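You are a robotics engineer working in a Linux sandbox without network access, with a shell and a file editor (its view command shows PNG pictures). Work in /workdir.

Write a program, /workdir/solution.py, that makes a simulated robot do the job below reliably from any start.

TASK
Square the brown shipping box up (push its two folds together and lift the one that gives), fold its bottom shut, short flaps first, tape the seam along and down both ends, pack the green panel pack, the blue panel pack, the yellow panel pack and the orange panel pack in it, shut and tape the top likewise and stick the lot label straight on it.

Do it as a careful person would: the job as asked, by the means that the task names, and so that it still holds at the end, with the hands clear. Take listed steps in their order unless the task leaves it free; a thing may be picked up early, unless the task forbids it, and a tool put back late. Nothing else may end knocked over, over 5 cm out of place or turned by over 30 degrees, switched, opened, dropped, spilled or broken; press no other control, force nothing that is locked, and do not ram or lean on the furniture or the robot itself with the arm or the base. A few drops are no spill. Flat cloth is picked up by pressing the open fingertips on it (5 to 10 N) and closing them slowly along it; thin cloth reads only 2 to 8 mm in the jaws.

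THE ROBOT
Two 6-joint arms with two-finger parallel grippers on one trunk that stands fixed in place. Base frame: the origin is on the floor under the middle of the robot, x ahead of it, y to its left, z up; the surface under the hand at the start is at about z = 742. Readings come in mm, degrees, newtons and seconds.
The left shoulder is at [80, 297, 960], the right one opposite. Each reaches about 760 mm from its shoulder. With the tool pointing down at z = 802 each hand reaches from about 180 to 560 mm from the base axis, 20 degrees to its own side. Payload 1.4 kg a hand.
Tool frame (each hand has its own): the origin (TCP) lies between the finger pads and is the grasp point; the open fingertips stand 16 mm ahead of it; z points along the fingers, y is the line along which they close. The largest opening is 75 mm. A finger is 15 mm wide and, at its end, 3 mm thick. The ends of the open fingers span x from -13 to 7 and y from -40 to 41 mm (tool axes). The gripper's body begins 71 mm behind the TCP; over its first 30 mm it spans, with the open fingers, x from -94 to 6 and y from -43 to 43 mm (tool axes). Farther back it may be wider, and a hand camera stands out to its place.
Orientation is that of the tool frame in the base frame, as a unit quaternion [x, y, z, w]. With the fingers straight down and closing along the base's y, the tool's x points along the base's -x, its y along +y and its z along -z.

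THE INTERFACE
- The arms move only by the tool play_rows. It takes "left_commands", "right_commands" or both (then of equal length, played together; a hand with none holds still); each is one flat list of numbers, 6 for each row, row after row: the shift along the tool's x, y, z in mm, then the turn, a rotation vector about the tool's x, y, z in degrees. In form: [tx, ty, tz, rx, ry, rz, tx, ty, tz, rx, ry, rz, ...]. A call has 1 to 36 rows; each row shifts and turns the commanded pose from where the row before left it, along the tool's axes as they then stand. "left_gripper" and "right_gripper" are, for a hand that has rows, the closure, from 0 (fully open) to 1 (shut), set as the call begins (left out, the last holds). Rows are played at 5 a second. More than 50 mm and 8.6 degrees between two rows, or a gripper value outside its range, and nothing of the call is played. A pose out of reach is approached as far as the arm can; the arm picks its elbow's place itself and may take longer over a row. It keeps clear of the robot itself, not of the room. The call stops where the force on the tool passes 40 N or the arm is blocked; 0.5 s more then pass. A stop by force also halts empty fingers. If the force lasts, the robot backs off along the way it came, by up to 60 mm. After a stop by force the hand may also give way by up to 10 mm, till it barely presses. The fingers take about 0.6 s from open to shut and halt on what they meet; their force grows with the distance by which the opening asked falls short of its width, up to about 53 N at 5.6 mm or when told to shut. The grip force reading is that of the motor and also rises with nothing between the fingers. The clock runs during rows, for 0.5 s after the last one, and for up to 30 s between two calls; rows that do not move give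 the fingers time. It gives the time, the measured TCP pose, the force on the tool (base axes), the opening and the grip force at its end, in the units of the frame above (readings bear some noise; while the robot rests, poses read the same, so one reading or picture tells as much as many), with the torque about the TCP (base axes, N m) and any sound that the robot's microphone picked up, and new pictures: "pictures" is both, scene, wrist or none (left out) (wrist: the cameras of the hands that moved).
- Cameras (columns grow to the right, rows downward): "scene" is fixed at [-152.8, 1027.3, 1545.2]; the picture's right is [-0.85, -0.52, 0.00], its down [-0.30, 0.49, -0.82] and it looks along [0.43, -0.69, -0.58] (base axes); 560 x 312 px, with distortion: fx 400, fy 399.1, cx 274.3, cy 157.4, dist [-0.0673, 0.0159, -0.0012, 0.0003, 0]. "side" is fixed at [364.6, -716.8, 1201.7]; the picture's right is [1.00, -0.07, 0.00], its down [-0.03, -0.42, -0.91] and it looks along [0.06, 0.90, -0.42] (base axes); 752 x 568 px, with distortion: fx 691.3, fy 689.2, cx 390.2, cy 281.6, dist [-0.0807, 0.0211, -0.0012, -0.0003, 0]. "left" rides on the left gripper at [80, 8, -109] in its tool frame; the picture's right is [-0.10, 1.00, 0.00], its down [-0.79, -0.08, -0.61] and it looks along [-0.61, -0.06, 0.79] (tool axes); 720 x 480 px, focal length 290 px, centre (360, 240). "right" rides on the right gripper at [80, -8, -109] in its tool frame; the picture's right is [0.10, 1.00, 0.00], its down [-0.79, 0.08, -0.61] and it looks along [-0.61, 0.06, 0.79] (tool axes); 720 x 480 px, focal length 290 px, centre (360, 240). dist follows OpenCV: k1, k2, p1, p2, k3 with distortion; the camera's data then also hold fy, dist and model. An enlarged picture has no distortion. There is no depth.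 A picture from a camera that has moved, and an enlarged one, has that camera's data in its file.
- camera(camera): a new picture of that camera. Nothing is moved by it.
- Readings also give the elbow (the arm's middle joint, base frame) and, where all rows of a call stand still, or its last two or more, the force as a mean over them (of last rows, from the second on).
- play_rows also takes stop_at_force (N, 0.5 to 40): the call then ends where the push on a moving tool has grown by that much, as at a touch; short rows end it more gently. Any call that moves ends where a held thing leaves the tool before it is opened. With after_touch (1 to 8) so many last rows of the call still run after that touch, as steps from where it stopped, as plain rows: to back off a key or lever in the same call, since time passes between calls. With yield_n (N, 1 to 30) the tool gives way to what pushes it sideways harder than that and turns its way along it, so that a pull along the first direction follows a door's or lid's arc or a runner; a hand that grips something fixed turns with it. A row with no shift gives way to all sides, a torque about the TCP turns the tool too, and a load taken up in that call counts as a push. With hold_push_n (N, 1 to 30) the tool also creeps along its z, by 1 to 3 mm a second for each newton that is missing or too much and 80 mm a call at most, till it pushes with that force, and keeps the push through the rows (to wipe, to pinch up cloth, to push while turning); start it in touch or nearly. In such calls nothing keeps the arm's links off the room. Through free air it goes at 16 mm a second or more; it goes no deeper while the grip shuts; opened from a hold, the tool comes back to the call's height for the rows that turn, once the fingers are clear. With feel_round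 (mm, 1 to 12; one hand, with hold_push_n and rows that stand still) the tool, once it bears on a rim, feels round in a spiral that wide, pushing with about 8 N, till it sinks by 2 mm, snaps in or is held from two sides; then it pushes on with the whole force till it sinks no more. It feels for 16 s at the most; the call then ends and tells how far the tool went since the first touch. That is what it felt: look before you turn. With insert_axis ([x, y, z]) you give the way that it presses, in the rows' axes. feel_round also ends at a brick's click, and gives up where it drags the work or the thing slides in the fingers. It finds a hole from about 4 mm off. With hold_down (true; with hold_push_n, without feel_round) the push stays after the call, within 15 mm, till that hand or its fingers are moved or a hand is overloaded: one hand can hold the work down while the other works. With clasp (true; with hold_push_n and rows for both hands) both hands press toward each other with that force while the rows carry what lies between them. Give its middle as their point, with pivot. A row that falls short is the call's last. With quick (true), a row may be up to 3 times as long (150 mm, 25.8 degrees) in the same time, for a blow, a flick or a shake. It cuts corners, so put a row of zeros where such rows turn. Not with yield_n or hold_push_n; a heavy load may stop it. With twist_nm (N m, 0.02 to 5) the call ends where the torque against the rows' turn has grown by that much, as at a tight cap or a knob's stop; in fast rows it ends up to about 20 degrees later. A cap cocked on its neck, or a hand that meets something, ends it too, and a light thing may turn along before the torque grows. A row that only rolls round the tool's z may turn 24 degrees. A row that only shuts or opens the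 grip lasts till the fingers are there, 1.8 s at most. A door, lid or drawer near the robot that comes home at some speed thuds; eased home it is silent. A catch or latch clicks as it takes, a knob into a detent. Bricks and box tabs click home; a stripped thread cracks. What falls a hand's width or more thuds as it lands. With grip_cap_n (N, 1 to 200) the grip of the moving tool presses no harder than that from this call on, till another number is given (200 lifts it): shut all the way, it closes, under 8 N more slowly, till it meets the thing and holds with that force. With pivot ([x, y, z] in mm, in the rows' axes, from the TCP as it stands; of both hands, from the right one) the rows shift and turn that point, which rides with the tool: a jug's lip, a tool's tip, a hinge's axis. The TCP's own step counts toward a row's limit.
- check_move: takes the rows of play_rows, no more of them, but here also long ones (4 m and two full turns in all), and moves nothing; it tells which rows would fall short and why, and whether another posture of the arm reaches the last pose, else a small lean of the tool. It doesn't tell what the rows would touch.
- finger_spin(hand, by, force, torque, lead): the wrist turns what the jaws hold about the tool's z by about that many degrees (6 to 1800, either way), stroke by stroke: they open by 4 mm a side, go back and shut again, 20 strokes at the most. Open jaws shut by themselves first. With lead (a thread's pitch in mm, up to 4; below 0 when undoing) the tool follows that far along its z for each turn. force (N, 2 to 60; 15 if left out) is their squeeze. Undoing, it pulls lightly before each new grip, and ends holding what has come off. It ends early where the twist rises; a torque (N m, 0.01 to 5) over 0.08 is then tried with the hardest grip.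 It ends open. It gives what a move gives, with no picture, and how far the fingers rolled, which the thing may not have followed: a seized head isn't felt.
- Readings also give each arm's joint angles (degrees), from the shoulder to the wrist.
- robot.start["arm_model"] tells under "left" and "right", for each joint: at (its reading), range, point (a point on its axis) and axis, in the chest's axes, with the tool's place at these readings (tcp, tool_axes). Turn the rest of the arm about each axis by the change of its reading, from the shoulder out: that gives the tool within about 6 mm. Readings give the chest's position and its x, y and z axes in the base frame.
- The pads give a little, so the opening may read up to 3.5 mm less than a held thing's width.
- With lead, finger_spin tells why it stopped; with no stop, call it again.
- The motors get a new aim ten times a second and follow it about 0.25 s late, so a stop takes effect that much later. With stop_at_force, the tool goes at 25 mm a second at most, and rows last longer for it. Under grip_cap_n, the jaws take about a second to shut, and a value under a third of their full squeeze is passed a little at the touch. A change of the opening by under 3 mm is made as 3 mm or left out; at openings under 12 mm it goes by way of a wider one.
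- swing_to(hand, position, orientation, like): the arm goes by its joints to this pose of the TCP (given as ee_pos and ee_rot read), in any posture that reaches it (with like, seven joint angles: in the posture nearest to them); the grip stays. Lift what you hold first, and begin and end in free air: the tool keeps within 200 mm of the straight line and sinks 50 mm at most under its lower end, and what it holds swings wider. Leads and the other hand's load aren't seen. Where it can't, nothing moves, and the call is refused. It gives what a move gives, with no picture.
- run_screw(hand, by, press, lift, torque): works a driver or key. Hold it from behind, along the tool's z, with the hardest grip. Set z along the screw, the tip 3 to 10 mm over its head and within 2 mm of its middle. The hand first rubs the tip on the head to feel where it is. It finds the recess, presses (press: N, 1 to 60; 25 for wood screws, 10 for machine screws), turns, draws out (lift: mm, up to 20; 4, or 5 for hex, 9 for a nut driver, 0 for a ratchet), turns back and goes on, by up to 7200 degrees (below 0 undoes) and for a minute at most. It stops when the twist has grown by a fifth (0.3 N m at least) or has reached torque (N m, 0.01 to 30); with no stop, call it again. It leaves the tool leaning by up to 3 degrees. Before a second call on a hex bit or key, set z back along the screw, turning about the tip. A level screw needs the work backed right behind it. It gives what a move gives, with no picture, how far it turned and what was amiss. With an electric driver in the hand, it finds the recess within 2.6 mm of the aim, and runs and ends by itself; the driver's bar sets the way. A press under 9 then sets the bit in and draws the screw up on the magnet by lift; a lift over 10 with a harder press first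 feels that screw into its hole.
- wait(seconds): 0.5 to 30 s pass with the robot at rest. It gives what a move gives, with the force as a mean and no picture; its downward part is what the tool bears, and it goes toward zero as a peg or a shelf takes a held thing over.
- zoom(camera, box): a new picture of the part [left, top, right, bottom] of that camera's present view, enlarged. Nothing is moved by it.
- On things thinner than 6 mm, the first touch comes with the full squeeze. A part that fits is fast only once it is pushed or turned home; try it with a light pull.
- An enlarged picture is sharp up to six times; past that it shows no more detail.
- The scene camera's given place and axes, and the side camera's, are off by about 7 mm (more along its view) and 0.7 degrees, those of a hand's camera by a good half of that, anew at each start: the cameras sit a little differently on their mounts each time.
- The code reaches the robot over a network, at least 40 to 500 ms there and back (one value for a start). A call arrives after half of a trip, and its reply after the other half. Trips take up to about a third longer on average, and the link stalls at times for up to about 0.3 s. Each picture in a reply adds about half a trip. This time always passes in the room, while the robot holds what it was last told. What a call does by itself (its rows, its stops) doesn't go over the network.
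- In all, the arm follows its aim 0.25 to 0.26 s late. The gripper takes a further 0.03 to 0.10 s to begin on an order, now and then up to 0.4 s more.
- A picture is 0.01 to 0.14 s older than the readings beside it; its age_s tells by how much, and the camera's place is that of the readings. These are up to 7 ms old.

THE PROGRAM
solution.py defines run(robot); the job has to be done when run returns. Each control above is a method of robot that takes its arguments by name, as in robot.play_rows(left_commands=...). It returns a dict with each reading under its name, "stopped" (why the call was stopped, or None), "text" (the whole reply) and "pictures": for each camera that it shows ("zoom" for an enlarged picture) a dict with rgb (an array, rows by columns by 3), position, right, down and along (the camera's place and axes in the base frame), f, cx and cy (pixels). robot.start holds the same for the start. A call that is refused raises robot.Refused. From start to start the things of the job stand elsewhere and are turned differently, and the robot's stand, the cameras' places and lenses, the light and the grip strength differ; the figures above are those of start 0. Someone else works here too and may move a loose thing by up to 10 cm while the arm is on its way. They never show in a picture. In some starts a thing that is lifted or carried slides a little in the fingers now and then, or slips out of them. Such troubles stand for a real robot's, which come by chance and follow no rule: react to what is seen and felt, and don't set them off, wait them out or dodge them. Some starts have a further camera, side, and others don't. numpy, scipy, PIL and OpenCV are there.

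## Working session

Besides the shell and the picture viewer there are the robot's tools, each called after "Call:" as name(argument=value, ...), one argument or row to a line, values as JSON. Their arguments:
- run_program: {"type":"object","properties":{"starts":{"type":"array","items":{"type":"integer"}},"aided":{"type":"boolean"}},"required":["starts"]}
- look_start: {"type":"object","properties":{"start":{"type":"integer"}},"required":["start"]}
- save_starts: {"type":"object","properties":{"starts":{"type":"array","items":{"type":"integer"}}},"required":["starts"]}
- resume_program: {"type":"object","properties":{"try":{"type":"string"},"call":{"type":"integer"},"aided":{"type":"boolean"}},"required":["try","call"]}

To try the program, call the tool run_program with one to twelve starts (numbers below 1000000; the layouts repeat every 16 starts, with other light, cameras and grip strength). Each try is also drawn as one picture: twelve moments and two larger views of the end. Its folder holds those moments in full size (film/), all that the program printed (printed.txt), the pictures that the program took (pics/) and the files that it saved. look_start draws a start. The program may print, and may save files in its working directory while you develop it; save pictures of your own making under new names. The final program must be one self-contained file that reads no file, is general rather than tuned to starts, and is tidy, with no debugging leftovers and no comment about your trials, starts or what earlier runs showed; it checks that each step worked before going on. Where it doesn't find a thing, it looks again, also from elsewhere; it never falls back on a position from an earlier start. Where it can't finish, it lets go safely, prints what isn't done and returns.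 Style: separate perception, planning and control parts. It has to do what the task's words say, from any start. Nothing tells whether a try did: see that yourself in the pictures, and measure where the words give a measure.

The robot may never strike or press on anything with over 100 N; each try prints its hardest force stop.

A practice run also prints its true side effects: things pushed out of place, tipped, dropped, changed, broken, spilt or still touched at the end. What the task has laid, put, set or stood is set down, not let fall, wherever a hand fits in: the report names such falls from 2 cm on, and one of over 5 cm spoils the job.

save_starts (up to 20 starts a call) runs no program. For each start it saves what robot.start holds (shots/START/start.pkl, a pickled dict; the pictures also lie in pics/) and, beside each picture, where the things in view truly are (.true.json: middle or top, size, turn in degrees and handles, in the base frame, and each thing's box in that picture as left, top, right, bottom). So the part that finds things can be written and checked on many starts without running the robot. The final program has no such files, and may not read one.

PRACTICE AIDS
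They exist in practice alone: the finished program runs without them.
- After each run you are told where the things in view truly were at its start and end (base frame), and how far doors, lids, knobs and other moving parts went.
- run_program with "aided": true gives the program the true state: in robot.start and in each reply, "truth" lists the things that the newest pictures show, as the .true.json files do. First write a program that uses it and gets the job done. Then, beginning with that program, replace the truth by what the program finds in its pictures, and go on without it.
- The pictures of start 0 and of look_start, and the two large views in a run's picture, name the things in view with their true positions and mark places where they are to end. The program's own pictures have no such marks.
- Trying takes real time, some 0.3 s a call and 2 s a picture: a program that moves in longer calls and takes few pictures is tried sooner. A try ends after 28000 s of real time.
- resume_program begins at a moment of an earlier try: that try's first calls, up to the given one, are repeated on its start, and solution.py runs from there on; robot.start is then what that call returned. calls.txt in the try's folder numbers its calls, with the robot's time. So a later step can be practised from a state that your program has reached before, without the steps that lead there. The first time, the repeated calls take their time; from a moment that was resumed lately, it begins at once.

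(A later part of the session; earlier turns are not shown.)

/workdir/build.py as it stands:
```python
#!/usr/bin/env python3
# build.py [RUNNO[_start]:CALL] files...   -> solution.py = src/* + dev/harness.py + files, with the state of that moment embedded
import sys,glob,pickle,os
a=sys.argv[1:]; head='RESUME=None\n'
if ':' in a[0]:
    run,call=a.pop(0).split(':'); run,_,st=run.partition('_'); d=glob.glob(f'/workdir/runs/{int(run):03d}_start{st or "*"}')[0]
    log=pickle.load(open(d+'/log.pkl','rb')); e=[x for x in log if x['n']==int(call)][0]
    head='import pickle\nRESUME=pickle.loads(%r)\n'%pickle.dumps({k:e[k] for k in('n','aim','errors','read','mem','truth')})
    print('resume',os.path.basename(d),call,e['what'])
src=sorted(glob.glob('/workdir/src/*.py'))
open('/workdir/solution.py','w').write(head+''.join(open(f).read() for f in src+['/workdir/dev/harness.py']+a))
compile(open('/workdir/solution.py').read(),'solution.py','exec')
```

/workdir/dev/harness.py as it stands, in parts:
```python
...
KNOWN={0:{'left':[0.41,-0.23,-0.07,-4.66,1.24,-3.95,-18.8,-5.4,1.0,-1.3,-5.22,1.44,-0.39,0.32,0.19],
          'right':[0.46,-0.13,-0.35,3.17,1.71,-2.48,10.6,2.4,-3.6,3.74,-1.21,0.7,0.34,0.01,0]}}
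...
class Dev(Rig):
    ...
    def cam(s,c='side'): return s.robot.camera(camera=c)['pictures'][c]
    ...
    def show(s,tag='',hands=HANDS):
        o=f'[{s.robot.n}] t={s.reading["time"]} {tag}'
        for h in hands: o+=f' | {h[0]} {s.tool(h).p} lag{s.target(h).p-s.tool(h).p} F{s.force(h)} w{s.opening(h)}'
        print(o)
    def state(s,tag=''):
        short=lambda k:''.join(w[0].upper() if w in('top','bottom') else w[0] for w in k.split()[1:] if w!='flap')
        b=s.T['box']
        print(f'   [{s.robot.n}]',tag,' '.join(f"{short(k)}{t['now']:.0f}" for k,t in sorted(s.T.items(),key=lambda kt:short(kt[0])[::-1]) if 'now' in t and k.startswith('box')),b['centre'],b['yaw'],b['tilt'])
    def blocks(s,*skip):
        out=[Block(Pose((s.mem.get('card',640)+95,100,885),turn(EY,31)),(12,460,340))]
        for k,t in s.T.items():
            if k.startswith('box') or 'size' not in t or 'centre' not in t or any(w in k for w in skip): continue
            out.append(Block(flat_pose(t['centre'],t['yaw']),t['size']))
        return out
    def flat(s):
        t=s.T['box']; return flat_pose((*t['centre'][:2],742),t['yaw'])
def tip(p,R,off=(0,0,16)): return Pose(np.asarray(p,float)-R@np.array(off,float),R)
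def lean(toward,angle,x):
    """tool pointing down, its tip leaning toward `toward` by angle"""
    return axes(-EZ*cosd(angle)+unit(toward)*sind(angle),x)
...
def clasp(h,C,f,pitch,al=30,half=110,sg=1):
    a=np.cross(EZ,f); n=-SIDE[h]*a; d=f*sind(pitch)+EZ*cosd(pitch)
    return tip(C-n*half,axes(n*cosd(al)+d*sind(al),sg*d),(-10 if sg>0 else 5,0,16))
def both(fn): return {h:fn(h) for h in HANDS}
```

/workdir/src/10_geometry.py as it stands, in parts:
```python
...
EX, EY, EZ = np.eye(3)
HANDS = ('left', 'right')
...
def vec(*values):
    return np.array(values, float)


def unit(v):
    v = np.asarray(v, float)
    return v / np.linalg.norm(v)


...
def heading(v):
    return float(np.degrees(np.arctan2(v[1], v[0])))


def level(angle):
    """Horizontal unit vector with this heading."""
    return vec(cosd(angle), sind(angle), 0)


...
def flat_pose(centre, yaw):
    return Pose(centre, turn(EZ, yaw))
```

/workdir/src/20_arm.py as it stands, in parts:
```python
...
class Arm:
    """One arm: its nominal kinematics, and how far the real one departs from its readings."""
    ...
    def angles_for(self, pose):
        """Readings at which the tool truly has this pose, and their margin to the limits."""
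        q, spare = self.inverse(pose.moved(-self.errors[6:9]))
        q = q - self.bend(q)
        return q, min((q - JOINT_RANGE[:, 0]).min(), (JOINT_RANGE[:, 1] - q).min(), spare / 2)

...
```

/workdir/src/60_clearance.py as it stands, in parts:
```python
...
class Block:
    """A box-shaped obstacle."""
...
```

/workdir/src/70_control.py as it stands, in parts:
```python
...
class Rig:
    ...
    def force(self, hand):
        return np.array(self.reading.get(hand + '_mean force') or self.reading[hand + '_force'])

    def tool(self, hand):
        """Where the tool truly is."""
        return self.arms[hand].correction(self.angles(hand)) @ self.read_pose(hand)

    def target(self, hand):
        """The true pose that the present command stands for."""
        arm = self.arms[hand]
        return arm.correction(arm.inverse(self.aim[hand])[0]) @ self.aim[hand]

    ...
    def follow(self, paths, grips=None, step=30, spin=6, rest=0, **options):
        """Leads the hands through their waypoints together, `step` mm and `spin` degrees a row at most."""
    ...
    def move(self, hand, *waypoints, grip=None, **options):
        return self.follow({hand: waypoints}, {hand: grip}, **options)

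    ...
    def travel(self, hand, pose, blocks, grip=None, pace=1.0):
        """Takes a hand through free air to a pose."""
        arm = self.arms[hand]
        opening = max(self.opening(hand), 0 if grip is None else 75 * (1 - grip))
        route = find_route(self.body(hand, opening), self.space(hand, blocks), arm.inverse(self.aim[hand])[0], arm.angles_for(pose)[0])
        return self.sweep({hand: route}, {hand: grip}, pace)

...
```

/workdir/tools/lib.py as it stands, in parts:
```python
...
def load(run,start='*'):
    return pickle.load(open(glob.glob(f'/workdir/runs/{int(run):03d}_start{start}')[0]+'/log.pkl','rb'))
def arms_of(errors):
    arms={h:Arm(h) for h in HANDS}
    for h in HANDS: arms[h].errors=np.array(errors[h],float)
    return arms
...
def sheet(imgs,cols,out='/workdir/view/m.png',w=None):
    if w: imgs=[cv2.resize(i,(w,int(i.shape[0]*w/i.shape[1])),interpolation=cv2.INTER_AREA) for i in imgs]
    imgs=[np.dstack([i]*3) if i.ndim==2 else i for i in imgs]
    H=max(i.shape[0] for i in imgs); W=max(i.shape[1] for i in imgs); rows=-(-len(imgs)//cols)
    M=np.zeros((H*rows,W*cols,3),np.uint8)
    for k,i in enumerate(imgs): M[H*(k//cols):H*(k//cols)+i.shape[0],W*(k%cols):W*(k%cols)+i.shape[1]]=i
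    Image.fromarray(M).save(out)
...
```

Call:
run_program(
  starts=[0],
  aided=true,
)

```text
start 0: the program ran to its end; ended at 67 s after 34 calls; force stops 0; side effects: lot carton back is still touched; picture: runs/016_start0/film.png
truly, at the start (base frame, mm): brown shipping box middle [430.0, 105.0, 744.0], turned -94.0 degrees; green panel pack middle [298.0, 418.0, 760.0], turned -43.0 degrees; brown shipping box inside top [385.0, 108.0, 820.0], turned -94.0 degrees; blue panel pack middle [335.0, 299.0, 760.0], turned 27.0 degrees; yellow panel pack middle [322.0, -218.0, 761.0], turned -16.0 degrees; orange panel pack middle [494.0, -202.0, 760.0], turned 10.0 degrees; lot label middle [397.0, 425.0, 815.0], turned -84.0 degrees; brown shipping box back bottom flap middle [330.0, -38.0, 753.0], turned to 0.0 degrees (shut 90.0, open 0.0); brown shipping box right bottom flap middle [331.0, -73.0, 746.0], turned to -0.0 degrees (shut 90.0, open 0.0); brown shipping box back wall middle [418.0, -45.0, 753.0], turned to 178.0 degrees (shut 90.0, open 0.0); brown shipping box right wall middle [415.0, -80.0, 746.0], turned to 2.0 degrees (shut 90.0, open 0.0); brown shipping box front bottom flap middle [341.0, 112.0, 744.0], turned to 0.0 degrees (shut 90.0, open 0.0); brown shipping box left bottom flap middle [348.0, 147.0, 750.0], turned to 0.0 degrees (shut 90.0, open 0.0); brown shipping box left wall middle [433.0, 140.0, 750.0], turned to 2.0 degrees (shut 90.0, open 0.0); brown shipping box back top flap middle [507.0, -52.0, 753.0], turned to 0.0 degrees (shut 90.0, open 0.0); label feeder middle [434.0, 429.0, 777.0], turned -84.0 degrees
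truly, at the end (base frame, mm): brown shipping box middle [432.0, 105.0, 748.0], turned -95.0 degrees; green panel pack middle [298.0, 418.0, 760.0], turned -43.0 degrees; brown shipping box inside top [387.0, 106.0, 824.0], turned -95.0 degrees; blue panel pack middle [335.0, 299.0, 760.0], turned 27.0 degrees; yellow panel pack middle [322.0, -218.0, 761.0], turned -16.0 degrees; orange panel pack middle [494.0, -202.0, 760.0], turned 10.0 degrees; lot label middle [397.0, 425.0, 815.0], turned -84.0 degrees; brown shipping box right wall middle [415.0, -79.0, 744.0], turned to 2.0 degrees (shut 90.0, open 0.0); brown shipping box back wall middle [418.0, -44.0, 751.0], turned to 178.0 degrees (shut 90.0, open 0.0); brown shipping box left wall middle [435.0, 140.0, 755.0], turned to 2.0 degrees (shut 90.0, open 0.0); brown shipping box right bottom flap middle [331.0, -71.0, 744.0], turned to 0.0 degrees (shut 90.0, open 0.0); brown shipping box back top flap middle [507.0, -53.0, 751.0], turned to 0.0 degrees (shut 90.0, open 0.0); brown shipping box back bottom flap middle [330.0, -36.0, 751.0], turned to 0.4 degrees (shut 90.0, open 0.0); brown shipping box front bottom flap middle [344.0, 113.0, 748.0], turned to -0.1 degrees (shut 90.0, open 0.0); brown shipping box front top flap middle [521.0, 97.0, 748.0], turned to -0.0 degrees (shut 90.0, open 0.0); brown shipping box left bottom flap middle [351.0, 147.0, 755.0], turned to 0.4 degrees (shut 90.0, open 0.0)
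truly, parts that move: brown shipping box back bottom flap turns from 90 (shut) to 0 (open) degrees: 0 at the start, 0 to 0.4 on the way, 0.4 at the end; brown shipping box right bottom flap turns from 90 (shut) to 0 (open) degrees: -0 at the start, -0 to -0 on the way, 0 at the end; brown shipping box back wall turns from 90 (shut) to 0 (open) degrees: 178 at the start, 178 to 178 on the way, 178 at the end; brown shipping box right wall turns from 90 (shut) to 0 (open) degrees: 2 at the start, 2 to 2 on the way, 2 at the end; brown shipping box front bottom flap turns from 90 (shut) to 0 (open) degrees: 0 at the start, -0.1 to 0 on the way, -0.1 at the end; brown shipping box left bottom flap turns from 90 (shut) to 0 (open) degrees: 0 at the start, 0 to 0.5 on the way, 0.4 at the end; brown shipping box left wall turns from 90 (shut) to 0 (open) degrees: 2 at the start, 2 to 2 on the way, 2 at the end; brown shipping box back top flap turns from 90 (shut) to 0 (open) degrees: 0 at the start, 0 to 0 on the way, 0 at the end
[2] t=5.4 hold | r [417.6 -94.3 761. ] lag[ -1.6  -0.3 -48. ] F[-2.9 -3.  20.6] w0.0
left wall [-2.2  1.4  9. ] 769.4 [-2.4  6.2 10.3] 24.7 [-0.5 -4.   9.9] 25.9 [-5.1  1.5 10.6] 24.2 23.5
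left flap [-1.7  1.2 14.2] 768.2 [-1.6  6.3 14.8] 23.9 [-0.7 -4.  12.3] 26.3 [-4.3  1.3 12.8] 25.7 25.4
back flap [-1.3  2.   9.9] 768.6 [-1.9  4.6 10.7] 26.1 [-1.7 -5.4  7.1] 25.1 [-6.   1.4  9.3] 23.9 23.9
back wall [-1.3  1.5  6.5] 768.5 [-2.   1.6  6.1] 39.6 [ 0.4 -5.5  5.1] -0.2 [-5.6  0.9  7.5] 17.4 17.4
```

```bash
cd /workdir && grep -v SOUND runs/009_start0/printed.txt | head -9 | cut -c1-220; grep -v SOUND runs/005_start0/printed.txt | sed -n 5,16p | cut -c1-230;  head -9 runs/010_start0/printed.txt | cut -c1-220
```

```text
[2] t=3.5 above | l [440.2 240.2 780.2] lag[-0.7  0.8 -1.9] F[-1.7 -1.2  1.3] w0.0 | r [ 410.5 -172.9  783.5] lag[ 0.  -0.2 -2. ] F[ 1.3 -0.3  1.4] w0.0
  STOP 3 stopped in row 9 (left hand): the force on the tool changed by as much as was asked; the commanded pose now li
[3] t=6.0  | l [438.9 241.1 751.7] lag[ 0.6 -0.1 -0. ] F[ 0.8 -0.1  0.5] w0.0 | r [ 410.6 -172.4  783.9] lag[ 0.  -0.6 -2.4] F[-0.1  0.4  0.2] w0.0
  STOP 4 stopped in row 7 (right hand): the force on the tool changed by as much as was asked; the commanded pose now l
[4] t=8.0  | l [439.1 240.6 751.6] lag[0.5 0.4 0.1] F[ 0.5  0.2 -0.1] w0.0 | r [ 411.  -172.1  762.5] lag[-0.5 -1.  -1. ] F[ 0.  -0.5  0.2] w0.0
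tip z [np.float64(740.2886547601626), np.float64(748.0312172042132)]
[5] t=10.1 pinch | l [437.8 233.4 751. ] lag[ 0.7 -7.4  2.3] F[-3.7  1.2  1.4] w0.0 | r [ 411.5 -153.9  761. ] lag[0.9 7.8 0.5] F[-0.5 -2.1  0.5] w0.0
   [6]  bB0 fB0 lB0 rB-0 bT0 fT0 lT0 bw178 lw2 rw2 [430.0, 114.0, 745.0] -94.0 1
[8] t=13.0 25 | l [437.9 233.4 751.2] lag[ 0.5 -7.4  2.1] F[0.1 3.4 0.9] w0.0 | r [ 409.9 -150.1  805.7] lag[ 3.4 15.5 10.3] F[ 0.5 -3.  -0.4] w0.0
[12] t=22.5  | l [439.  240.4 763.9] lag[ 0.4 -0.4  0.1] F[0.5 0.1 0.2] w0.0 | r [ 412.6 -175.9  769.7] lag[-2.3 -0.2  0.1] F[ 0.8 -0.9  0.1] w0.0
9.75 13.25
[14] t=25.0 pinch | l [439.9 234.3 762.4] lag[-1.5 -9.3 -3.4] F[0.4 2.9 2.8] w0.0 | r [ 412.6 -149.2  770. ] lag[-0.2  3.1  0.8] F[-2.3 -2.   0.6] w0.0
     {'back B': 0, 'right B': 0, 'back wall': 178, 'right wall': 2, 'front B': 0, 'left B': 0, 'left wall': 2, 'back T': 0, 'left T': 0, 'front T': 0} [[430.0, 115.0, 744.0], -94.0, 0]
[17] t=27.0 10 | l [439.9 234.4 762.6] lag[-1.5 -9.4 -3.6] F[-0.2  3.   2.2] w0.0 | r [ 410.5 -148.4  776.5] lag[2.1 4.3 6.4] F[-0.3 -0.5 -0.1] w0.0
     {'back B': 0, 'right B': 0, 'back wall': 178, 'right wall': 2, 'front B': 0, 'left B': 0, 'left wall': 2, 'back T': 0, 'left T': 0, 'front T': 0, 'right T': 0} [[430.0, 115.0, 746.0], -94.0, 1]
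[19] t=29.2 25 | l [439.9 234.4 762.5] lag[-1.5 -9.4 -3.5] F[0.5 2.3 3. ] w0.0 | r [ 410.9 -144.8  807.6] lag[ 2.4 11.3  9. ] F[-1.3 -3.4 -1.4] w0.0
     {'back B': 0, 'right B': 0, 'back wall': 178, 'right wall': 2, 'front B': 0, 'left B': 0, 'left wall': 2, 'back T': 0, 'left T': 0, 'front T': 0, 'right T': 0} [[430.0, 115.0, 755.0], -94.0, 6]
[21] t=31.7 45 | l [439.9 234.5 762.5] lag[-1.5 -9.5 -3.5] F[1.  4.1 3.1] w0.0 | r [ 411.5 -135.2  841.4] lag[ 3.7 28.5 13.6] F[-1.  -5.3  1.6] w0.0
     {'back B': 0, 'right B': 0, 'back wall': 178, 'right wall': 2, 'front B': 0, 'left B': 0, 'left wall': 2, 'back T': 0, 'left T': 0, 'front T': 0, 'right T': 0} [[430.0, 117.0, 765.0], -94.0, 11]
[23] t=34.8 70 | l [440.  234.5 762.4] lag[-1.6 -9.5 -3.4] F[0.7 3.6 3.7] w0.0 | r [415.6 -86.5 882.2] lag[ 3.  29.   4.2] F[-3.4 -6.7  2. ] w0.0
     {'back B': 0, 'right B': 0, 'back wall': 128, 'right wall': 52, 'front B': 0, 'left B': 0, 'left wall': 52, 'back T': 0, 'left T': 0, 'front T': 0, 'right T': 0} [[430.0, 114.0, 744.0], -94.0, 0]
  STOP 3 stopped in row 8 (left hand): the force on the tool changed by as much as was asked; the commanded pose now li
  STOP 4 stopped in row 7 (right hand): the force on the tool changed by as much as was asked; the commanded pose now l
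tip z [np.float64(741.1013162902659), np.float64(747.4759419242919)]
[5] t=10.0 pinch | l [436.  233.4 752. ] lag[ 0.1 -7.2  1.1] F[-0.2  3.2  1. ] w0.0 | r [ 411.2 -154.3  761. ] lag[1.3 8.2 0.5] F[-1.4 -2.4 -0.4] w0.0
[7] t=17.1 80 | l [436.1 233.6 751.9] lag[ 0.1 -7.5  1.2] F[1.1 4.2 2.7] w0.0 | r [418.2 -43.2 900.7] lag[  1.8   5.2 -10.2] F[-1.7 -3.6  3.7] w0.0
   [7]  bB-0 fB0 lB-0 rB-0 bT-0 fT0 lT-0 rT-0 bw102 lw78 rw78 [429.0, 112.0, 745.0] -95.0 1
[9] t=20.6 shift | l [444.  150.8 753.4] lag[-14.8 -24.4   2.7] F[-0.3  6.2 -0.7] w0.0 | r [ 413.5 -140.   895.4] lag[-0.5  2.2 -4.9] F[-0.3 -3.8  4.6] w0.0
   [9]  bB-0 fB0 lB-0 rB-0 bT-0 fT0 lT-0 rT-0 bw110 lw70 rw70 [435.0, 33.0, 745.0] -98.0 1
   [11]  bB-0 fB0 lB-0 rB-0 bT0 fT0 lT0 rT-0 bw79 lw101 rw101 [431.0, 24.0, 747.0] -98.0 2
```

```bash
cd /workdir
cat > tools/layouts.py <<'E'
import json,glob
def layout(s):
    T={}
    for f in glob.glob(f'/workdir/shots/{s}/pics/*.true.json'):
        d=json.load(open(f))
        for t in (d if isinstance(d,list) else d['things']): T[t['name'].replace('brown shipping ','')]=t
    return T
def full(s):
    T={}
    for k in [s]+[k for k in range(116,136) if k%16==s%16]: T.update(layout(k))
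    return T
E
python3 - <<'E'
exec(open('/workdir/tools/lib.py').read()); exec(open('/workdir/tools/layouts.py').read())
ims=[]
for s in range(16):
    T=full(s); im=np.full((330,480,3),40,np.uint8)
    P=lambda p:(int(240-p[1]*.38),int(330-(p[0]-50)*.38))
    def rect(c,yaw,sx,sy,col):
        pts=flat_pose((c[0],c[1],0),yaw)@np.array([[sx[0],sy[0],0],[sx[1],sy[0],0],[sx[1],sy[1],0],[sx[0],sy[1],0]])
        cv2.fillConvexPoly(im,np.array([P(p) for p in pts]),col)
    for x in range(100,900,100): cv2.line(im,P((x,-700)),P((x,700)),(70,70,70))
    for y in range(-600,700,100): cv2.line(im,P((0,y)),P((900,y)),(70,70,70) if y else (120,120,120))
    for k,t in T.items():
        if k=='box': rect(t['centre'],t['yaw'],(-110,260),(-125,125),(170,130,80))
        elif 'size' in t and 'centre' in t and len(t['size'])==3:
            col={'gre':(0,200,0),'blu':(50,90,255),'yel':(255,255,0),'ora':(255,130,0),'red':(220,30,30),'lab':(130,130,150),'lot':(255,255,255)}.get(k[:3],(255,0,255))
            rect(t['centre'],t['yaw'],(-t['size'][0]/2,t['size'][0]/2),(-t['size'][1]/2,t['size'][1]/2),col)
    cv2.putText(im,str(s),(3,15),0,.6,(255,255,255)); ims.append(im)
sheet(ims,4,w=400)
E
```

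```text
(no output)
```

View /workdir/view/m.png

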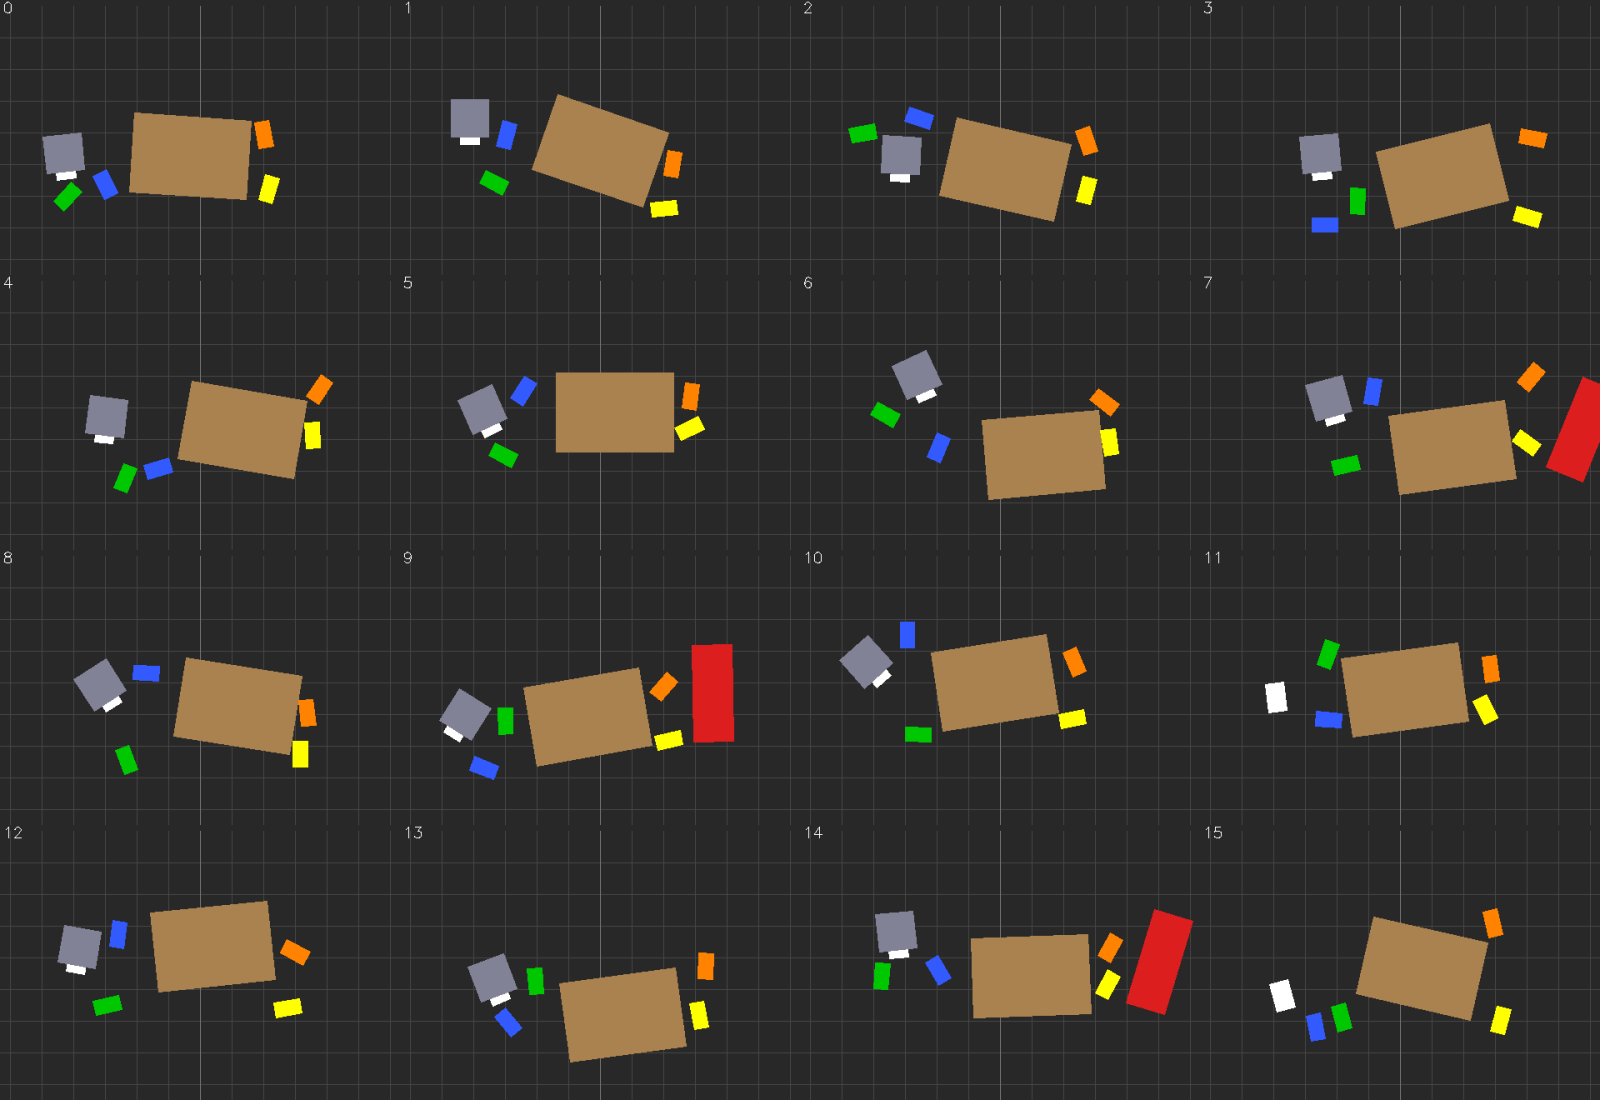

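```bash
cd /workdir && python3 - <<'E'
exec(open('/workdir/tools/lib.py').read())
arms={h:Arm(h) for h in HANDS}
for al in (30,40):
  for y in (0,-80,-150):
    for x in (330,400,470):
      for z in (817,905):
        ok=[p for p in range(30,270,5) if min(arms[h].angles_for(clasp(h,vec(x,y,z),EX,p,al,110,-1))[1] for h in HANDS)>5]
        print(al,x,y,z,(min(ok),max(ok)) if ok else None,end=' | ')
    print()
E
```

```text
30 330 0 817 (125, 245) | 30 330 0 905 (110, 230) | 30 400 0 817 (115, 230) | 30 400 0 905 (105, 220) | 30 470 0 817 (105, 215) | 30 470 0 905 (95, 210) | 
30 330 -80 817 (135, 140) | 30 330 -80 905 (115, 140) | 30 400 -80 817 (120, 155) | 30 400 -80 905 (105, 155) | 30 470 -80 817 (105, 175) | 30 470 -80 905 (95, 175) | 
30 330 -150 817 None | 30 330 -150 905 (115, 125) | 30 400 -150 817 (120, 130) | 30 400 -150 905 (105, 130) | 30 470 -150 817 (105, 135) | 30 470 -150 905 (90, 135) | 
40 330 0 817 (130, 240) | 40 330 0 905 (115, 225) | 40 400 0 817 (120, 225) | 40 400 0 905 (105, 215) | 40 470 0 817 (110, 210) | 40 470 0 905 (100, 205) | 
40 330 -80 817 (135, 230) | 40 330 -80 905 (115, 140) | 40 400 -80 817 (120, 215) | 40 400 -80 905 (105, 160) | 40 470 -80 817 (110, 205) | 40 470 -80 905 (95, 195) | 
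40 330 -150 817 None | 40 330 -150 905 (110, 125) | 40 400 -150 817 (120, 130) | 40 400 -150 905 (105, 130) | 40 470 -150 817 (105, 140) | 40 470 -150 905 (95, 140) | 
```

```bash
cd /workdir && cat > dev/e7.py <<'E'
def main(g):
    def rep(t):
        g.cam(); g.show(t); g.state()
    B=g.flat(); u,v=B.R[:,0],B.R[:,1]; C=B.p+EZ*77; al=38
    tube=Block(flat_pose(C,heading(u)),(228,255,158))
    cl=lambda h,C,f,p,half: clasp(h,C,f,p,al,half,-1)
    for h in HANDS: g.travel(h,cl(h,C,v,122,140),g.blocks()+[tube],grip=0)
    g.follow(both(lambda h:[cl(h,C,v,122,114)]))
    g.follow(both(lambda h:[cl(h,C,v,122,92)]),step=4); rep('clasp')
    g.follow(both(lambda h:[cl(h,C+EZ*30,v,122,92)]),step=6); rep('lift')
    C2=vec(390,0,905)
    g.follow(both(lambda h:[cl(h,C2,EX,132,92)]),step=10); rep('carry')
    g.follow(both(lambda h:[cl(h,C2,EX,p,92) for p in range(137,213,5)]),step=12); rep('roll')
    g.follow(both(lambda h:[cl(h,C2-EZ*39,EX,212,92)]),step=6); rep('down')
    g.follow(both(lambda h:[cl(h,C2-EZ*39,EX,212,115),cl(h,C2-EZ*39,EX,200,140)]),step=6); rep('free')
E
./build.py 11:23 dev/e7.py;  python3 - <<'E'
exec(open('/workdir/tools/lib.py').read())
arms=arms_of(KNOWN[0])
for C,f,p,half in((vec(426,37,819),level(-5),122,140),(vec(426,37,819),level(-5),122,92),(vec(390,0,905),EX,212,92),(vec(390,0,866),EX,212,115)):
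    print([arms[h].angles_for(clasp(h,C,f,p,38,half,-1)) for h in HANDS])
E
```

```text
resume 011_start0 23 camera
[(array([-10.2,  45.5, 125.8, -30. ,  25. ,  76.3]), np.float64(22.971383778807088)), (array([  5.4,  44.9, 150.4, -82.5,  45.7, 100.3]), np.float64(5.48890076627363))]
[(array([ -2.5,  46.1, 129.8, -44. ,  30.7,  87. ]), np.float64(28.713646313425908)), (array([ 15.1,  46. , 147.5, -83.9,  54.5, 105.5]), np.float64(4.0581799178956715))]
[(array([  3.8,  43. ,  88.9,  79.8,  34.4, 100.1]), np.float64(8.16145008941541)), (array([ 4.6, 36.6, 99.1, 67.4, 33.5, 99.9]), np.float64(18.14631218471429))]
[(array([ 0.4, 48.5, 89.6, 77.7, 36. , 95.1]), np.float64(10.34510611606784)), (array([  0.9,  42.5, 100. ,  65.1,  35.3,  94.4]), np.float64(22.94172949430181))]
```

Call:
resume_program(
  try="011_start0",
  call=23,
  aided=true,
)

```text
start 0: the program ran to its end; ended at 71 s after 15 calls; force stops 0; side effects: lot carton left bottom is still touched; picture: runs/017_start0/film.png
truly, at the start (base frame, mm): brown shipping box middle [430.0, 105.0, 744.0], turned -94.0 degrees; green panel pack middle [298.0, 418.0, 760.0], turned -43.0 degrees; brown shipping box inside top [385.0, 108.0, 820.0], turned -94.0 degrees; blue panel pack middle [335.0, 299.0, 760.0], turned 27.0 degrees; yellow panel pack middle [322.0, -218.0, 761.0], turned -16.0 degrees; orange panel pack middle [494.0, -202.0, 760.0], turned 10.0 degrees; lot label middle [397.0, 425.0, 815.0], turned -84.0 degrees; brown shipping box back bottom flap middle [330.0, -38.0, 753.0], turned to 0.0 degrees (shut 90.0, open 0.0); brown shipping box right bottom flap middle [331.0, -73.0, 746.0], turned to -0.0 degrees (shut 90.0, open 0.0); brown shipping box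 back wall middle [418.0, -45.0, 753.0], turned to 178.0 degrees (shut 90.0, open 0.0); brown shipping box right wall middle [415.0, -80.0, 746.0], turned to 2.0 degrees (shut 90.0, open 0.0); brown shipping box front bottom flap middle [341.0, 112.0, 744.0], turned to 0.0 degrees (shut 90.0, open 0.0); brown shipping box left bottom flap middle [348.0, 147.0, 750.0], turned to 0.0 degrees (shut 90.0, open 0.0); brown shipping box left wall middle [433.0, 140.0, 750.0], turned to 2.0 degrees (shut 90.0, open 0.0); brown shipping box back top flap middle [507.0, -52.0, 753.0], turned to 0.0 degrees (shut 90.0, open 0.0); label feeder middle [434.0, 429.0, 777.0], turned -84.0 degrees
truly, at the end (base frame, mm): brown shipping box middle [503.0, 95.0, 744.0], turned -88.0 degrees; green panel pack middle [298.0, 418.0, 760.0], turned -43.0 degrees; blue panel pack middle [335.0, 299.0, 760.0], turned 27.0 degrees; yellow panel pack middle [322.0, -218.0, 761.0], turned -16.0 degrees; orange panel pack middle [494.0, -202.0, 760.0], turned 10.0 degrees; lot label middle [397.0, 425.0, 815.0], turned -84.0 degrees; brown shipping box left bottom flap middle [416.0, 163.0, 810.0], turned to 0.7 degrees (shut 90.0, open 0.0); brown shipping box right bottom flap middle [425.0, -60.0, 808.0], turned to -0.5 degrees (shut 90.0, open 0.0); brown shipping box left wall middle [501.0, 166.0, 810.0], turned to 57.8 degrees (shut 90.0, open 0.0); brown shipping box back bottom flap middle [418.0, 12.0, 873.0], turned to 1.6 degrees (shut 90.0, open 0.0); brown shipping box front bottom flap middle [415.0, 91.0, 744.0], turned to 0.6 degrees (shut 90.0, open 0.0); brown shipping box right wall middle [509.0, -57.0, 808.0], turned to 57.8 degrees (shut 90.0, open 0.0); brown shipping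 box back wall middle [507.0, 15.0, 874.0], turned to 122.2 degrees (shut 90.0, open 0.0); brown shipping box left top flap middle [586.0, 170.0, 810.0], turned to 0.0 degrees (shut 90.0, open 0.0); red tape gun middle [452.0, -332.0, 769.0], turned 6.0 degrees; brown shipping box right top flap middle [594.0, -53.0, 808.0], turned to -0.0 degrees (shut 90.0, open 0.0)
truly, parts that move: brown shipping box back bottom flap turns from 90 (shut) to 0 (open) degrees: 0 at the start, -0.2 to 3.5 on the way, 1.6 at the end; brown shipping box right bottom flap turns from 90 (shut) to 0 (open) degrees: -0 at the start, -0.5 to 6.7 on the way, -0.5 at the end; brown shipping box back wall turns from 90 (shut) to 0 (open) degrees: 178 at the start, 45 to 178 on the way, 122.2 at the end; brown shipping box right wall turns from 90 (shut) to 0 (open) degrees: 2 at the start, 2 to 135 on the way, 57.8 at the end; brown shipping box front bottom flap turns from 90 (shut) to 0 (open) degrees: 0 at the start, 0 to 0.7 on the way, 0.6 at the end; brown shipping box left bottom flap turns from 90 (shut) to 0 (open) degrees: 0 at the start, 0 to 0.7 on the way, 0.7 at the end; brown shipping box left wall turns from 90 (shut) to 0 (open) degrees: 2 at the start, 2 to 91.8 on the way, 57.8 at the end; brown shipping box back top flap turns from 90 (shut) to 0 (open) degrees: 0 at the start, 0 to 0.1 on the way, 0.1 at the end
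[28] t=56.9 clasp | l [447.9 165.4 819.9] lag[-17.5 -20.7   2.2] F[-0.5  8.7  0.6] w75.0 | r [420.7 -87.7 810.2] lag[-9.1 17.9 11.9] F[-0.5 -8.2  2.5] w74.8
   [28]  bB0 fB0 lB-0 rB0 bT0 fT0 lT-0 rT0 bw90 lw90 rw90 [427.0, 41.0, 744.0] -96.0 0
[30] t=59.0 lift | l [447.2 165.3 845.4] lag[-16.8 -20.6   6.7] F[ 0.2  8.7 -1.5] w75.0 | r [420.6 -88.  835.1] lag[-9.  18.1 17. ] F[-0.3 -9.4 -1.2] w74.8
   [30]  bB0 fB0 lB-0 rB0 bT0 fT0 lT-0 rT0 bw90 lw90 rw90 [427.0, 41.0, 744.0] -95.0 0
[32] t=61.9 carry | l [396.2 119.2 908. ] lag[-10.6 -11.5   0.9] F[-2.   6.5  0.7] w75.0 | r [ 403.3 -123.9  901.2] lag[-17.7  16.2   7.8] F[ 1.  -6.6  1.4] w74.9
   [32]  bB-0 fB0 lB0 rB7 bT0 fT0 lT-0 rT0 bw113 lw67 rw67 [446.0, 38.0, 761.0] -77.0 9
[34] t=66.2 roll | l [390.7 105.5 910.4] lag[ 2.4  2.2 -0.3] F[ 0.8 -0.9  0.8] w75.0 | r [ 394.3 -104.1  917.8] lag[-1.2 -3.5 -7.8] F[ 2.5 -1.9  2.3] w74.6
   [34]  bB4 fB1 lB1 rB0 bT0 fT0 lT-0 rT-0 bw114 lw66 rw66 [484.0, 53.0, 744.0] -80.0 1
[36] t=68.4 down | l [392.1 106.  873.2] lag[ 1.   1.7 -2.1] F[0.  0.3 0.9] w75.0 | r [ 395.  -106.9  876.1] lag[-1.8 -0.8 -5.1] F[-0.3 -0.7  2.1] w74.7
   [36]  bB3 fB1 lB1 rB-0 bT0 fT0 lT-0 rT-0 bw139 lw41 rw41 [503.0, 96.0, 748.0] -87.0 2
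[38] t=71.1 free | l [390.6 153.7 869.8] lag[1.4 2.  1.8] F[1.2 1.1 0.5] w75.0 | r [ 390.2 -153.6  868.9] lag[ 1.8 -2.1  2.6] F[ 1.4  0.3 -0.3] w74.8
   [38]  bB2 fB1 lB1 rB-0 bT0 fT0 lT0 rT-0 bw122 lw58 rw58 [503.0, 95.0, 744.0] -88.0 0
```

```bash
cd /workdir && cat > dev/e8.py <<'E'
def main(g):
    B=g.flat(); O=B.p; u,v=B.R[:,0],B.R[:,1]; Q=O-u*35+EZ*10
    for name,R,off,gr in (('+x 38 open',lean(v,38,-v),(5,0,16),.5),('+x 38 shut',lean(v,38,-v),(5,0,16),1),('side 38',lean(v,38,-u),(0,0,16),1),('+x 52',lean(v,52,-v),(5,0,16),1)):
        g.travel('left',tip(Q+EZ*30,R,off),g.blocks(),grip=gr)
        g.move('left',tip(Q-EZ*25,R,off),step=8,rest=2); out=[g.force('left'),(g.tool('left')@off)[2].round(1)]
        for w in (u*35,-u*35):
            g.move('left',tip(Q-EZ*25+w,R,off),step=10,rest=2); out.append(g.force('left')); out.append(round((g.target('left').p-g.tool('left').p)@unit(w),1))
        print(name,*out); g.move('left',tip(Q-EZ*25,R,off),tip(Q+EZ*30,R,off))
E
./build.py 16:2 dev/e8.py;  python3 - <<'E'
exec(open('/workdir/tools/lib.py').read())
B=flat_pose((430,105,742),-94);u,v=B.R[:,0],B.R[:,1];Q=B.p-u*35+EZ*10
for R in(lean(v,38,-v),lean(v,38,-u),lean(v,38,u),lean(v,52,-v)): print(arms_of(KNOWN[0])['left'].angles_for(tip(Q,R)))
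E
```

```text
resume 016_start0 2 play_rows
(array([ 25. ,  31. , 126.8,  -9.6, 101.9,  21.1]), np.float64(48.19033491478076))
(array([ 34.2,  34.9, 129.6, -14.2, 107.2, -61.1]), np.float64(45.41747786089644))
(array([ 19.6,  31.1, 139.4, -23.2,  98.6, 106.8]), np.float64(11.245268200589763))
(array([ 27.6,  33. , 139.5, -37.8, 107.6,  19.3]), np.float64(35.52066832637098))
```

Call:
resume_program(
  try="016_start0",
  call=2,
  aided=true,
)

```text
start 0: the program ran to its end; ended at 49 s after 20 calls; force stops 0; side effects: lot carton back is still touched; picture: runs/018_start0/film.png
truly, at the start (base frame, mm): brown shipping box middle [430.0, 105.0, 744.0], turned -94.0 degrees; green panel pack middle [298.0, 418.0, 760.0], turned -43.0 degrees; brown shipping box inside top [385.0, 108.0, 820.0], turned -94.0 degrees; blue panel pack middle [335.0, 299.0, 760.0], turned 27.0 degrees; yellow panel pack middle [322.0, -218.0, 761.0], turned -16.0 degrees; orange panel pack middle [494.0, -202.0, 760.0], turned 10.0 degrees; lot label middle [397.0, 425.0, 815.0], turned -84.0 degrees; brown shipping box back bottom flap middle [330.0, -38.0, 753.0], turned to 0.0 degrees (shut 90.0, open 0.0); brown shipping box right bottom flap middle [331.0, -73.0, 746.0], turned to -0.0 degrees (shut 90.0, open 0.0); brown shipping box back wall middle [418.0, -45.0, 753.0], turned to 178.0 degrees (shut 90.0, open 0.0); brown shipping box right wall middle [415.0, -80.0, 746.0], turned to 2.0 degrees (shut 90.0, open 0.0); brown shipping box front bottom flap middle [341.0, 112.0, 744.0], turned to 0.0 degrees (shut 90.0, open 0.0); brown shipping box left bottom flap middle [348.0, 147.0, 750.0], turned to 0.0 degrees (shut 90.0, open 0.0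); brown shipping box left wall middle [433.0, 140.0, 750.0], turned to 2.0 degrees (shut 90.0, open 0.0); brown shipping box back top flap middle [507.0, -52.0, 753.0], turned to 0.0 degrees (shut 90.0, open 0.0); label feeder middle [434.0, 429.0, 777.0], turned -84.0 degrees
truly, at the end (base frame, mm): brown shipping box middle [489.0, 95.0, 748.0], turned -115.0 degrees; green panel pack middle [298.0, 418.0, 760.0], turned -43.0 degrees; brown shipping box inside top [447.0, 112.0, 824.0], turned -115.0 degrees; blue panel pack middle [335.0, 299.0, 760.0], turned 27.0 degrees; yellow panel pack middle [322.0, -218.0, 761.0], turned -16.0 degrees; orange panel pack middle [493.0, -214.0, 760.0], turned 5.0 degrees; lot label middle [397.0, 425.0, 815.0], turned -84.0 degrees; brown shipping box right wall middle [410.0, -72.0, 744.0], turned to 2.0 degrees (shut 90.0, open 0.0); brown shipping box left bottom flap middle [427.0, 163.0, 755.0], turned to 0.4 degrees (shut 90.0, open 0.0); brown shipping box back wall middle [425.0, -40.0, 751.0], turned to 178.0 degrees (shut 90.0, open 0.0); brown shipping box front bottom flap middle [408.0, 133.0, 748.0], turned to -0.1 degrees (shut 90.0, open 0.0); brown shipping box left wall middle [504.0, 127.0, 755.0], turned to 2.0 degrees (shut 90.0, open 0.0); brown shipping box right bottom flap middle [333.0, -36.0, 744.0], turned to 0.0 degrees (shut 90.0, open 0.0); brown shipping box back top flap middle [505.0, -78.0, 752.0], turned to -0.3 degrees (shut 90.0, open 0.0); brown shipping box back bottom flap middle [344.0, -3.0, 751.0], turned to 0.0 degrees (shut 90.0, open 0.0); brown shipping box left top flap middle [580.0, 90.0, 756.0], turned to -0.8 degrees (shut 90.0, open 0.0)
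truly, parts that move: brown shipping box back bottom flap turns from 90 (shut) to 0 (open) degrees: 0 at the start, 0 to 0 on the way, 0 at the end; brown shipping box right bottom flap turns from 90 (shut) to 0 (open) degrees: -0 at the start, -0 to -0 on the way, 0 at the end; brown shipping box back wall turns from 90 (shut) to 0 (open) degrees: 178 at the start, 178 to 178 on the way, 178 at the end; brown shipping box right wall turns from 90 (shut) to 0 (open) degrees: 2 at the start, 2 to 2 on the way, 2 at the end; brown shipping box front bottom flap turns from 90 (shut) to 0 (open) degrees: 0 at the start, -0.1 to 0 on the way, -0.1 at the end; brown shipping box left bottom flap turns from 90 (shut) to 0 (open) degrees: 0 at the start, 0 to 0.4 on the way, 0.4 at the end; brown shipping box left wall turns from 90 (shut) to 0 (open) degrees: 2 at the start, 2 to 2 on the way, 2 at the end; brown shipping box back top flap turns from 90 (shut) to 0 (open) degrees: 0 at the start, -0.3 to 0 on the way, -0.3 at the end
+x 38 open [-5.2  2.9 11.9] 753.3 [-3.1  7.1 10.7] 26.7 [-2.5 -4.9  7.9] 31.5
+x 38 shut [-5.9  3.  12.3] 752.3 [-3.5  7.8 11.9] 30.5 [-2.9 -3.5  8.1] 28.0
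side 38 [-5.5  1.9 10.8] 752.6 [-0.6  5.3  6.5] 25.6 [-1.1 -3.5  4. ] 25.0
+x 52 [-7.5  3.  11.8] 752.6 [-8.2  4.5 12.6] 8.9 [ 0.5 -0.4  3.5] 7.1
```

```bash
cd /workdir && cat > dev/e7.py <<'E'
def main(g):
    def rep(t):
        g.cam(); g.show(t); g.state()
    al=38
    cl=lambda h,C,f,p,half: clasp(h,C,f,p,al,half,-1)
    B=g.flat(); u,v=B.R[:,0],B.R[:,1]; C=B.p+EZ*77
    go=lambda d,half,**k: g.follow(both(lambda h:[cl(h,C+d,v,122,half)]),**k)
    go(-v*25,92,step=5); rep('slide x'); go(0*v,92,step=5)
    for k,gr in enumerate((0,0,1)):
        go(0*v,125,step=8,grips={h:gr for h in HANDS}); go(0*v,92,step=6)
        for z in (5,12,30):
            go(EZ*z,92,step=4); g.cam(); g.state(f'try {k} z{z}')
        go(0*v,92,step=6)
E
./build.py 17:28 dev/e7.py
```

```text
resume 017_start0 28 camera
```

Call:
resume_program(
  try="017_start0",
  call=28,
  aided=true,
)

```text
start 0: the program ran to its end; ended at 91 s after 30 calls; force stops 0; side effects: lot carton right is still touched; lot carton left is still touched; picture: runs/019_start0/film.png
truly, at the start (base frame, mm): brown shipping box middle [430.0, 105.0, 744.0], turned -94.0 degrees; green panel pack middle [298.0, 418.0, 760.0], turned -43.0 degrees; brown shipping box inside top [385.0, 108.0, 820.0], turned -94.0 degrees; blue panel pack middle [335.0, 299.0, 760.0], turned 27.0 degrees; yellow panel pack middle [322.0, -218.0, 761.0], turned -16.0 degrees; orange panel pack middle [494.0, -202.0, 760.0], turned 10.0 degrees; lot label middle [397.0, 425.0, 815.0], turned -84.0 degrees; brown shipping box back bottom flap middle [330.0, -38.0, 753.0], turned to 0.0 degrees (shut 90.0, open 0.0); brown shipping box right bottom flap middle [331.0, -73.0, 746.0], turned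 to -0.0 degrees (shut 90.0, open 0.0); brown shipping box back wall middle [418.0, -45.0, 753.0], turned to 178.0 degrees (shut 90.0, open 0.0); brown shipping box right wall middle [415.0, -80.0, 746.0], turned to 2.0 degrees (shut 90.0, open 0.0); brown shipping box front bottom flap middle [341.0, 112.0, 744.0], turned to 0.0 degrees (shut 90.0, open 0.0); brown shipping box left bottom flap middle [348.0, 147.0, 750.0], turned to 0.0 degrees (shut 90.0, open 0.0); brown shipping box left wall middle [433.0, 140.0, 750.0], turned to 2.0 degrees (shut 90.0, open 0.0); brown shipping box back top flap middle [507.0, -52.0, 753.0], turned to 0.0 degrees (shut 90.0, open 0.0); label feeder middle [434.0, 429.0, 777.0], turned -84.0 degrees
truly, at the end (base frame, mm): brown shipping box middle [431.0, 66.0, 771.0], turned -94.0 degrees; green panel pack middle [298.0, 418.0, 760.0], turned -43.0 degrees; brown shipping box inside top [388.0, 88.0, 845.0], turned -94.0 degrees; blue panel pack middle [335.0, 299.0, 760.0], turned 27.0 degrees; yellow panel pack middle [322.0, -218.0, 761.0], turned -16.0 degrees; orange panel pack middle [494.0, -202.0, 760.0], turned 10.0 degrees; lot label middle [397.0, 425.0, 815.0], turned -84.0 degrees; brown shipping box left wall middle [437.0, 140.0, 813.0], turned to 48.6 degrees (shut 90.0, open 0.0); brown shipping box right wall middle [421.0, -76.0, 866.0], turned to 48.6 degrees (shut 90.0, open 0.0); brown shipping box left top flap middle [522.0, 134.0, 813.0], turned to -0.0 degrees (shut 90.0, open 0.0); brown shipping box left bottom flap middle [352.0, 146.0, 813.0], turned to -0.0 degrees (shut 90.0, open 0.0); brown shipping box right bottom flap middle [337.0, -69.0, 866.0], turned to 0.8 degrees (shut 90.0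, open 0.0); brown shipping box right top flap middle [506.0, -82.0, 866.0], turned to 0.0 degrees (shut 90.0, open 0.0); brown shipping box back wall middle [427.0, -1.0, 908.0], turned to 131.5 degrees (shut 90.0, open 0.0); brown shipping box front top flap middle [520.0, 60.0, 771.0], turned to 0.4 degrees (shut 90.0, open 0.0); brown shipping box front bottom flap middle [343.0, 72.0, 771.0], turned to 0.0 degrees (shut 90.0, open 0.0)
truly, parts that move: brown shipping box back bottom flap turns from 90 (shut) to 0 (open) degrees: 0 at the start, 0 to 0 on the way, 0 at the end; brown shipping box right bottom flap turns from 90 (shut) to 0 (open) degrees: -0 at the start, -0 to 0.8 on the way, 0.8 at the end; brown shipping box back wall turns from 90 (shut) to 0 (open) degrees: 178 at the start, 88.2 to 178 on the way, 131.5 at the end; brown shipping box right wall turns from 90 (shut) to 0 (open) degrees: 2 at the start, 2 to 91.8 on the way, 48.6 at the end; brown shipping box front bottom flap turns from 90 (shut) to 0 (open) degrees: 0 at the start, 0 to 0 on the way, 0 at the end; brown shipping box left bottom flap turns from 90 (shut) to 0 (open) degrees: 0 at the start, 0 to 0 on the way, -0 at the end; brown shipping box left wall turns from 90 (shut) to 0 (open) degrees: 2 at the start, 2 to 91.8 on the way, 48.6 at the end; brown shipping box back top flap turns from 90 (shut) to 0 (open) degrees: 0 at the start, 0 to 0 on the way, 0 at the end
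  UNREACH right 5 6 [375.5 -64.8 840.9] [ 18.6  46.8 153.1 -91.3  58.6 107.5] -3.3
[30] t=58.8 slide x | l [430.  168.2 813.3] lag[-21.6 -16.9   8.8] F[1.1 6.6 0. ] w75.0 | r [404.4 -85.  805.2] lag[-18.5  22.1  16.9] F[ 0.2 -9.1 -0.5] w74.8
   [30]  bB0 fB0 lB-0 rB0 bT0 fT0 lT-0 rT0 bw90 lw90 rw90 [428.0, 42.0, 744.0] -95.0 0
  UNREACH right 0 6 [379.7 -65.3 840.8] [ 18.2  46.6 152.2 -90.2  58.3 107.3] -2.2
   [35] try 0 z5 bB0 fB0 lB-0 rB0 bT0 fT0 lT-0 rT0 bw91 lw89 rw89 [429.0, 43.0, 744.0] -94.0 0
   [37] try 0 z12 bB0 fB0 lB-0 rB0 bT0 fT0 lT-0 rT0 bw91 lw89 rw89 [429.0, 43.0, 744.0] -94.0 0
   [39] try 0 z30 bB0 fB0 lB-0 rB0 bT0 fT0 lT-0 rT0 bw91 lw89 rw89 [429.0, 44.0, 744.0] -94.0 0
   [44] try 1 z5 bB0 fB0 lB-0 rB0 bT0 fT0 lT-0 rT0 bw92 lw88 rw88 [430.0, 43.0, 744.0] -93.0 0
   [46] try 1 z12 bB0 fB0 lB-0 rB0 bT0 fT0 lT-0 rT0 bw92 lw88 rw88 [430.0, 43.0, 744.0] -93.0 0
   [48] try 1 z30 bB0 fB0 lB-0 rB0 bT0 fT0 lT-0 rT0 bw92 lw88 rw88 [430.0, 44.0, 744.0] -93.0 0
   [53] try 2 z5 bB0 fB0 lB-0 rB0 bT0 fT0 lT-0 rT0 bw127 lw53 rw53 [430.0, 57.0, 775.0] -94.0 16
   [55] try 2 z12 bB0 fB0 lB-0 rB0 bT0 fT0 lT-0 rT0 bw128 lw52 rw52 [434.0, 61.0, 776.0] -92.0 17
   [57] try 2 z30 bB0 fB0 lB-0 rB0 bT0 fT0 lT-0 rT0 bw129 lw51 rw51 [432.0, 66.0, 778.0] -94.0 18
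```

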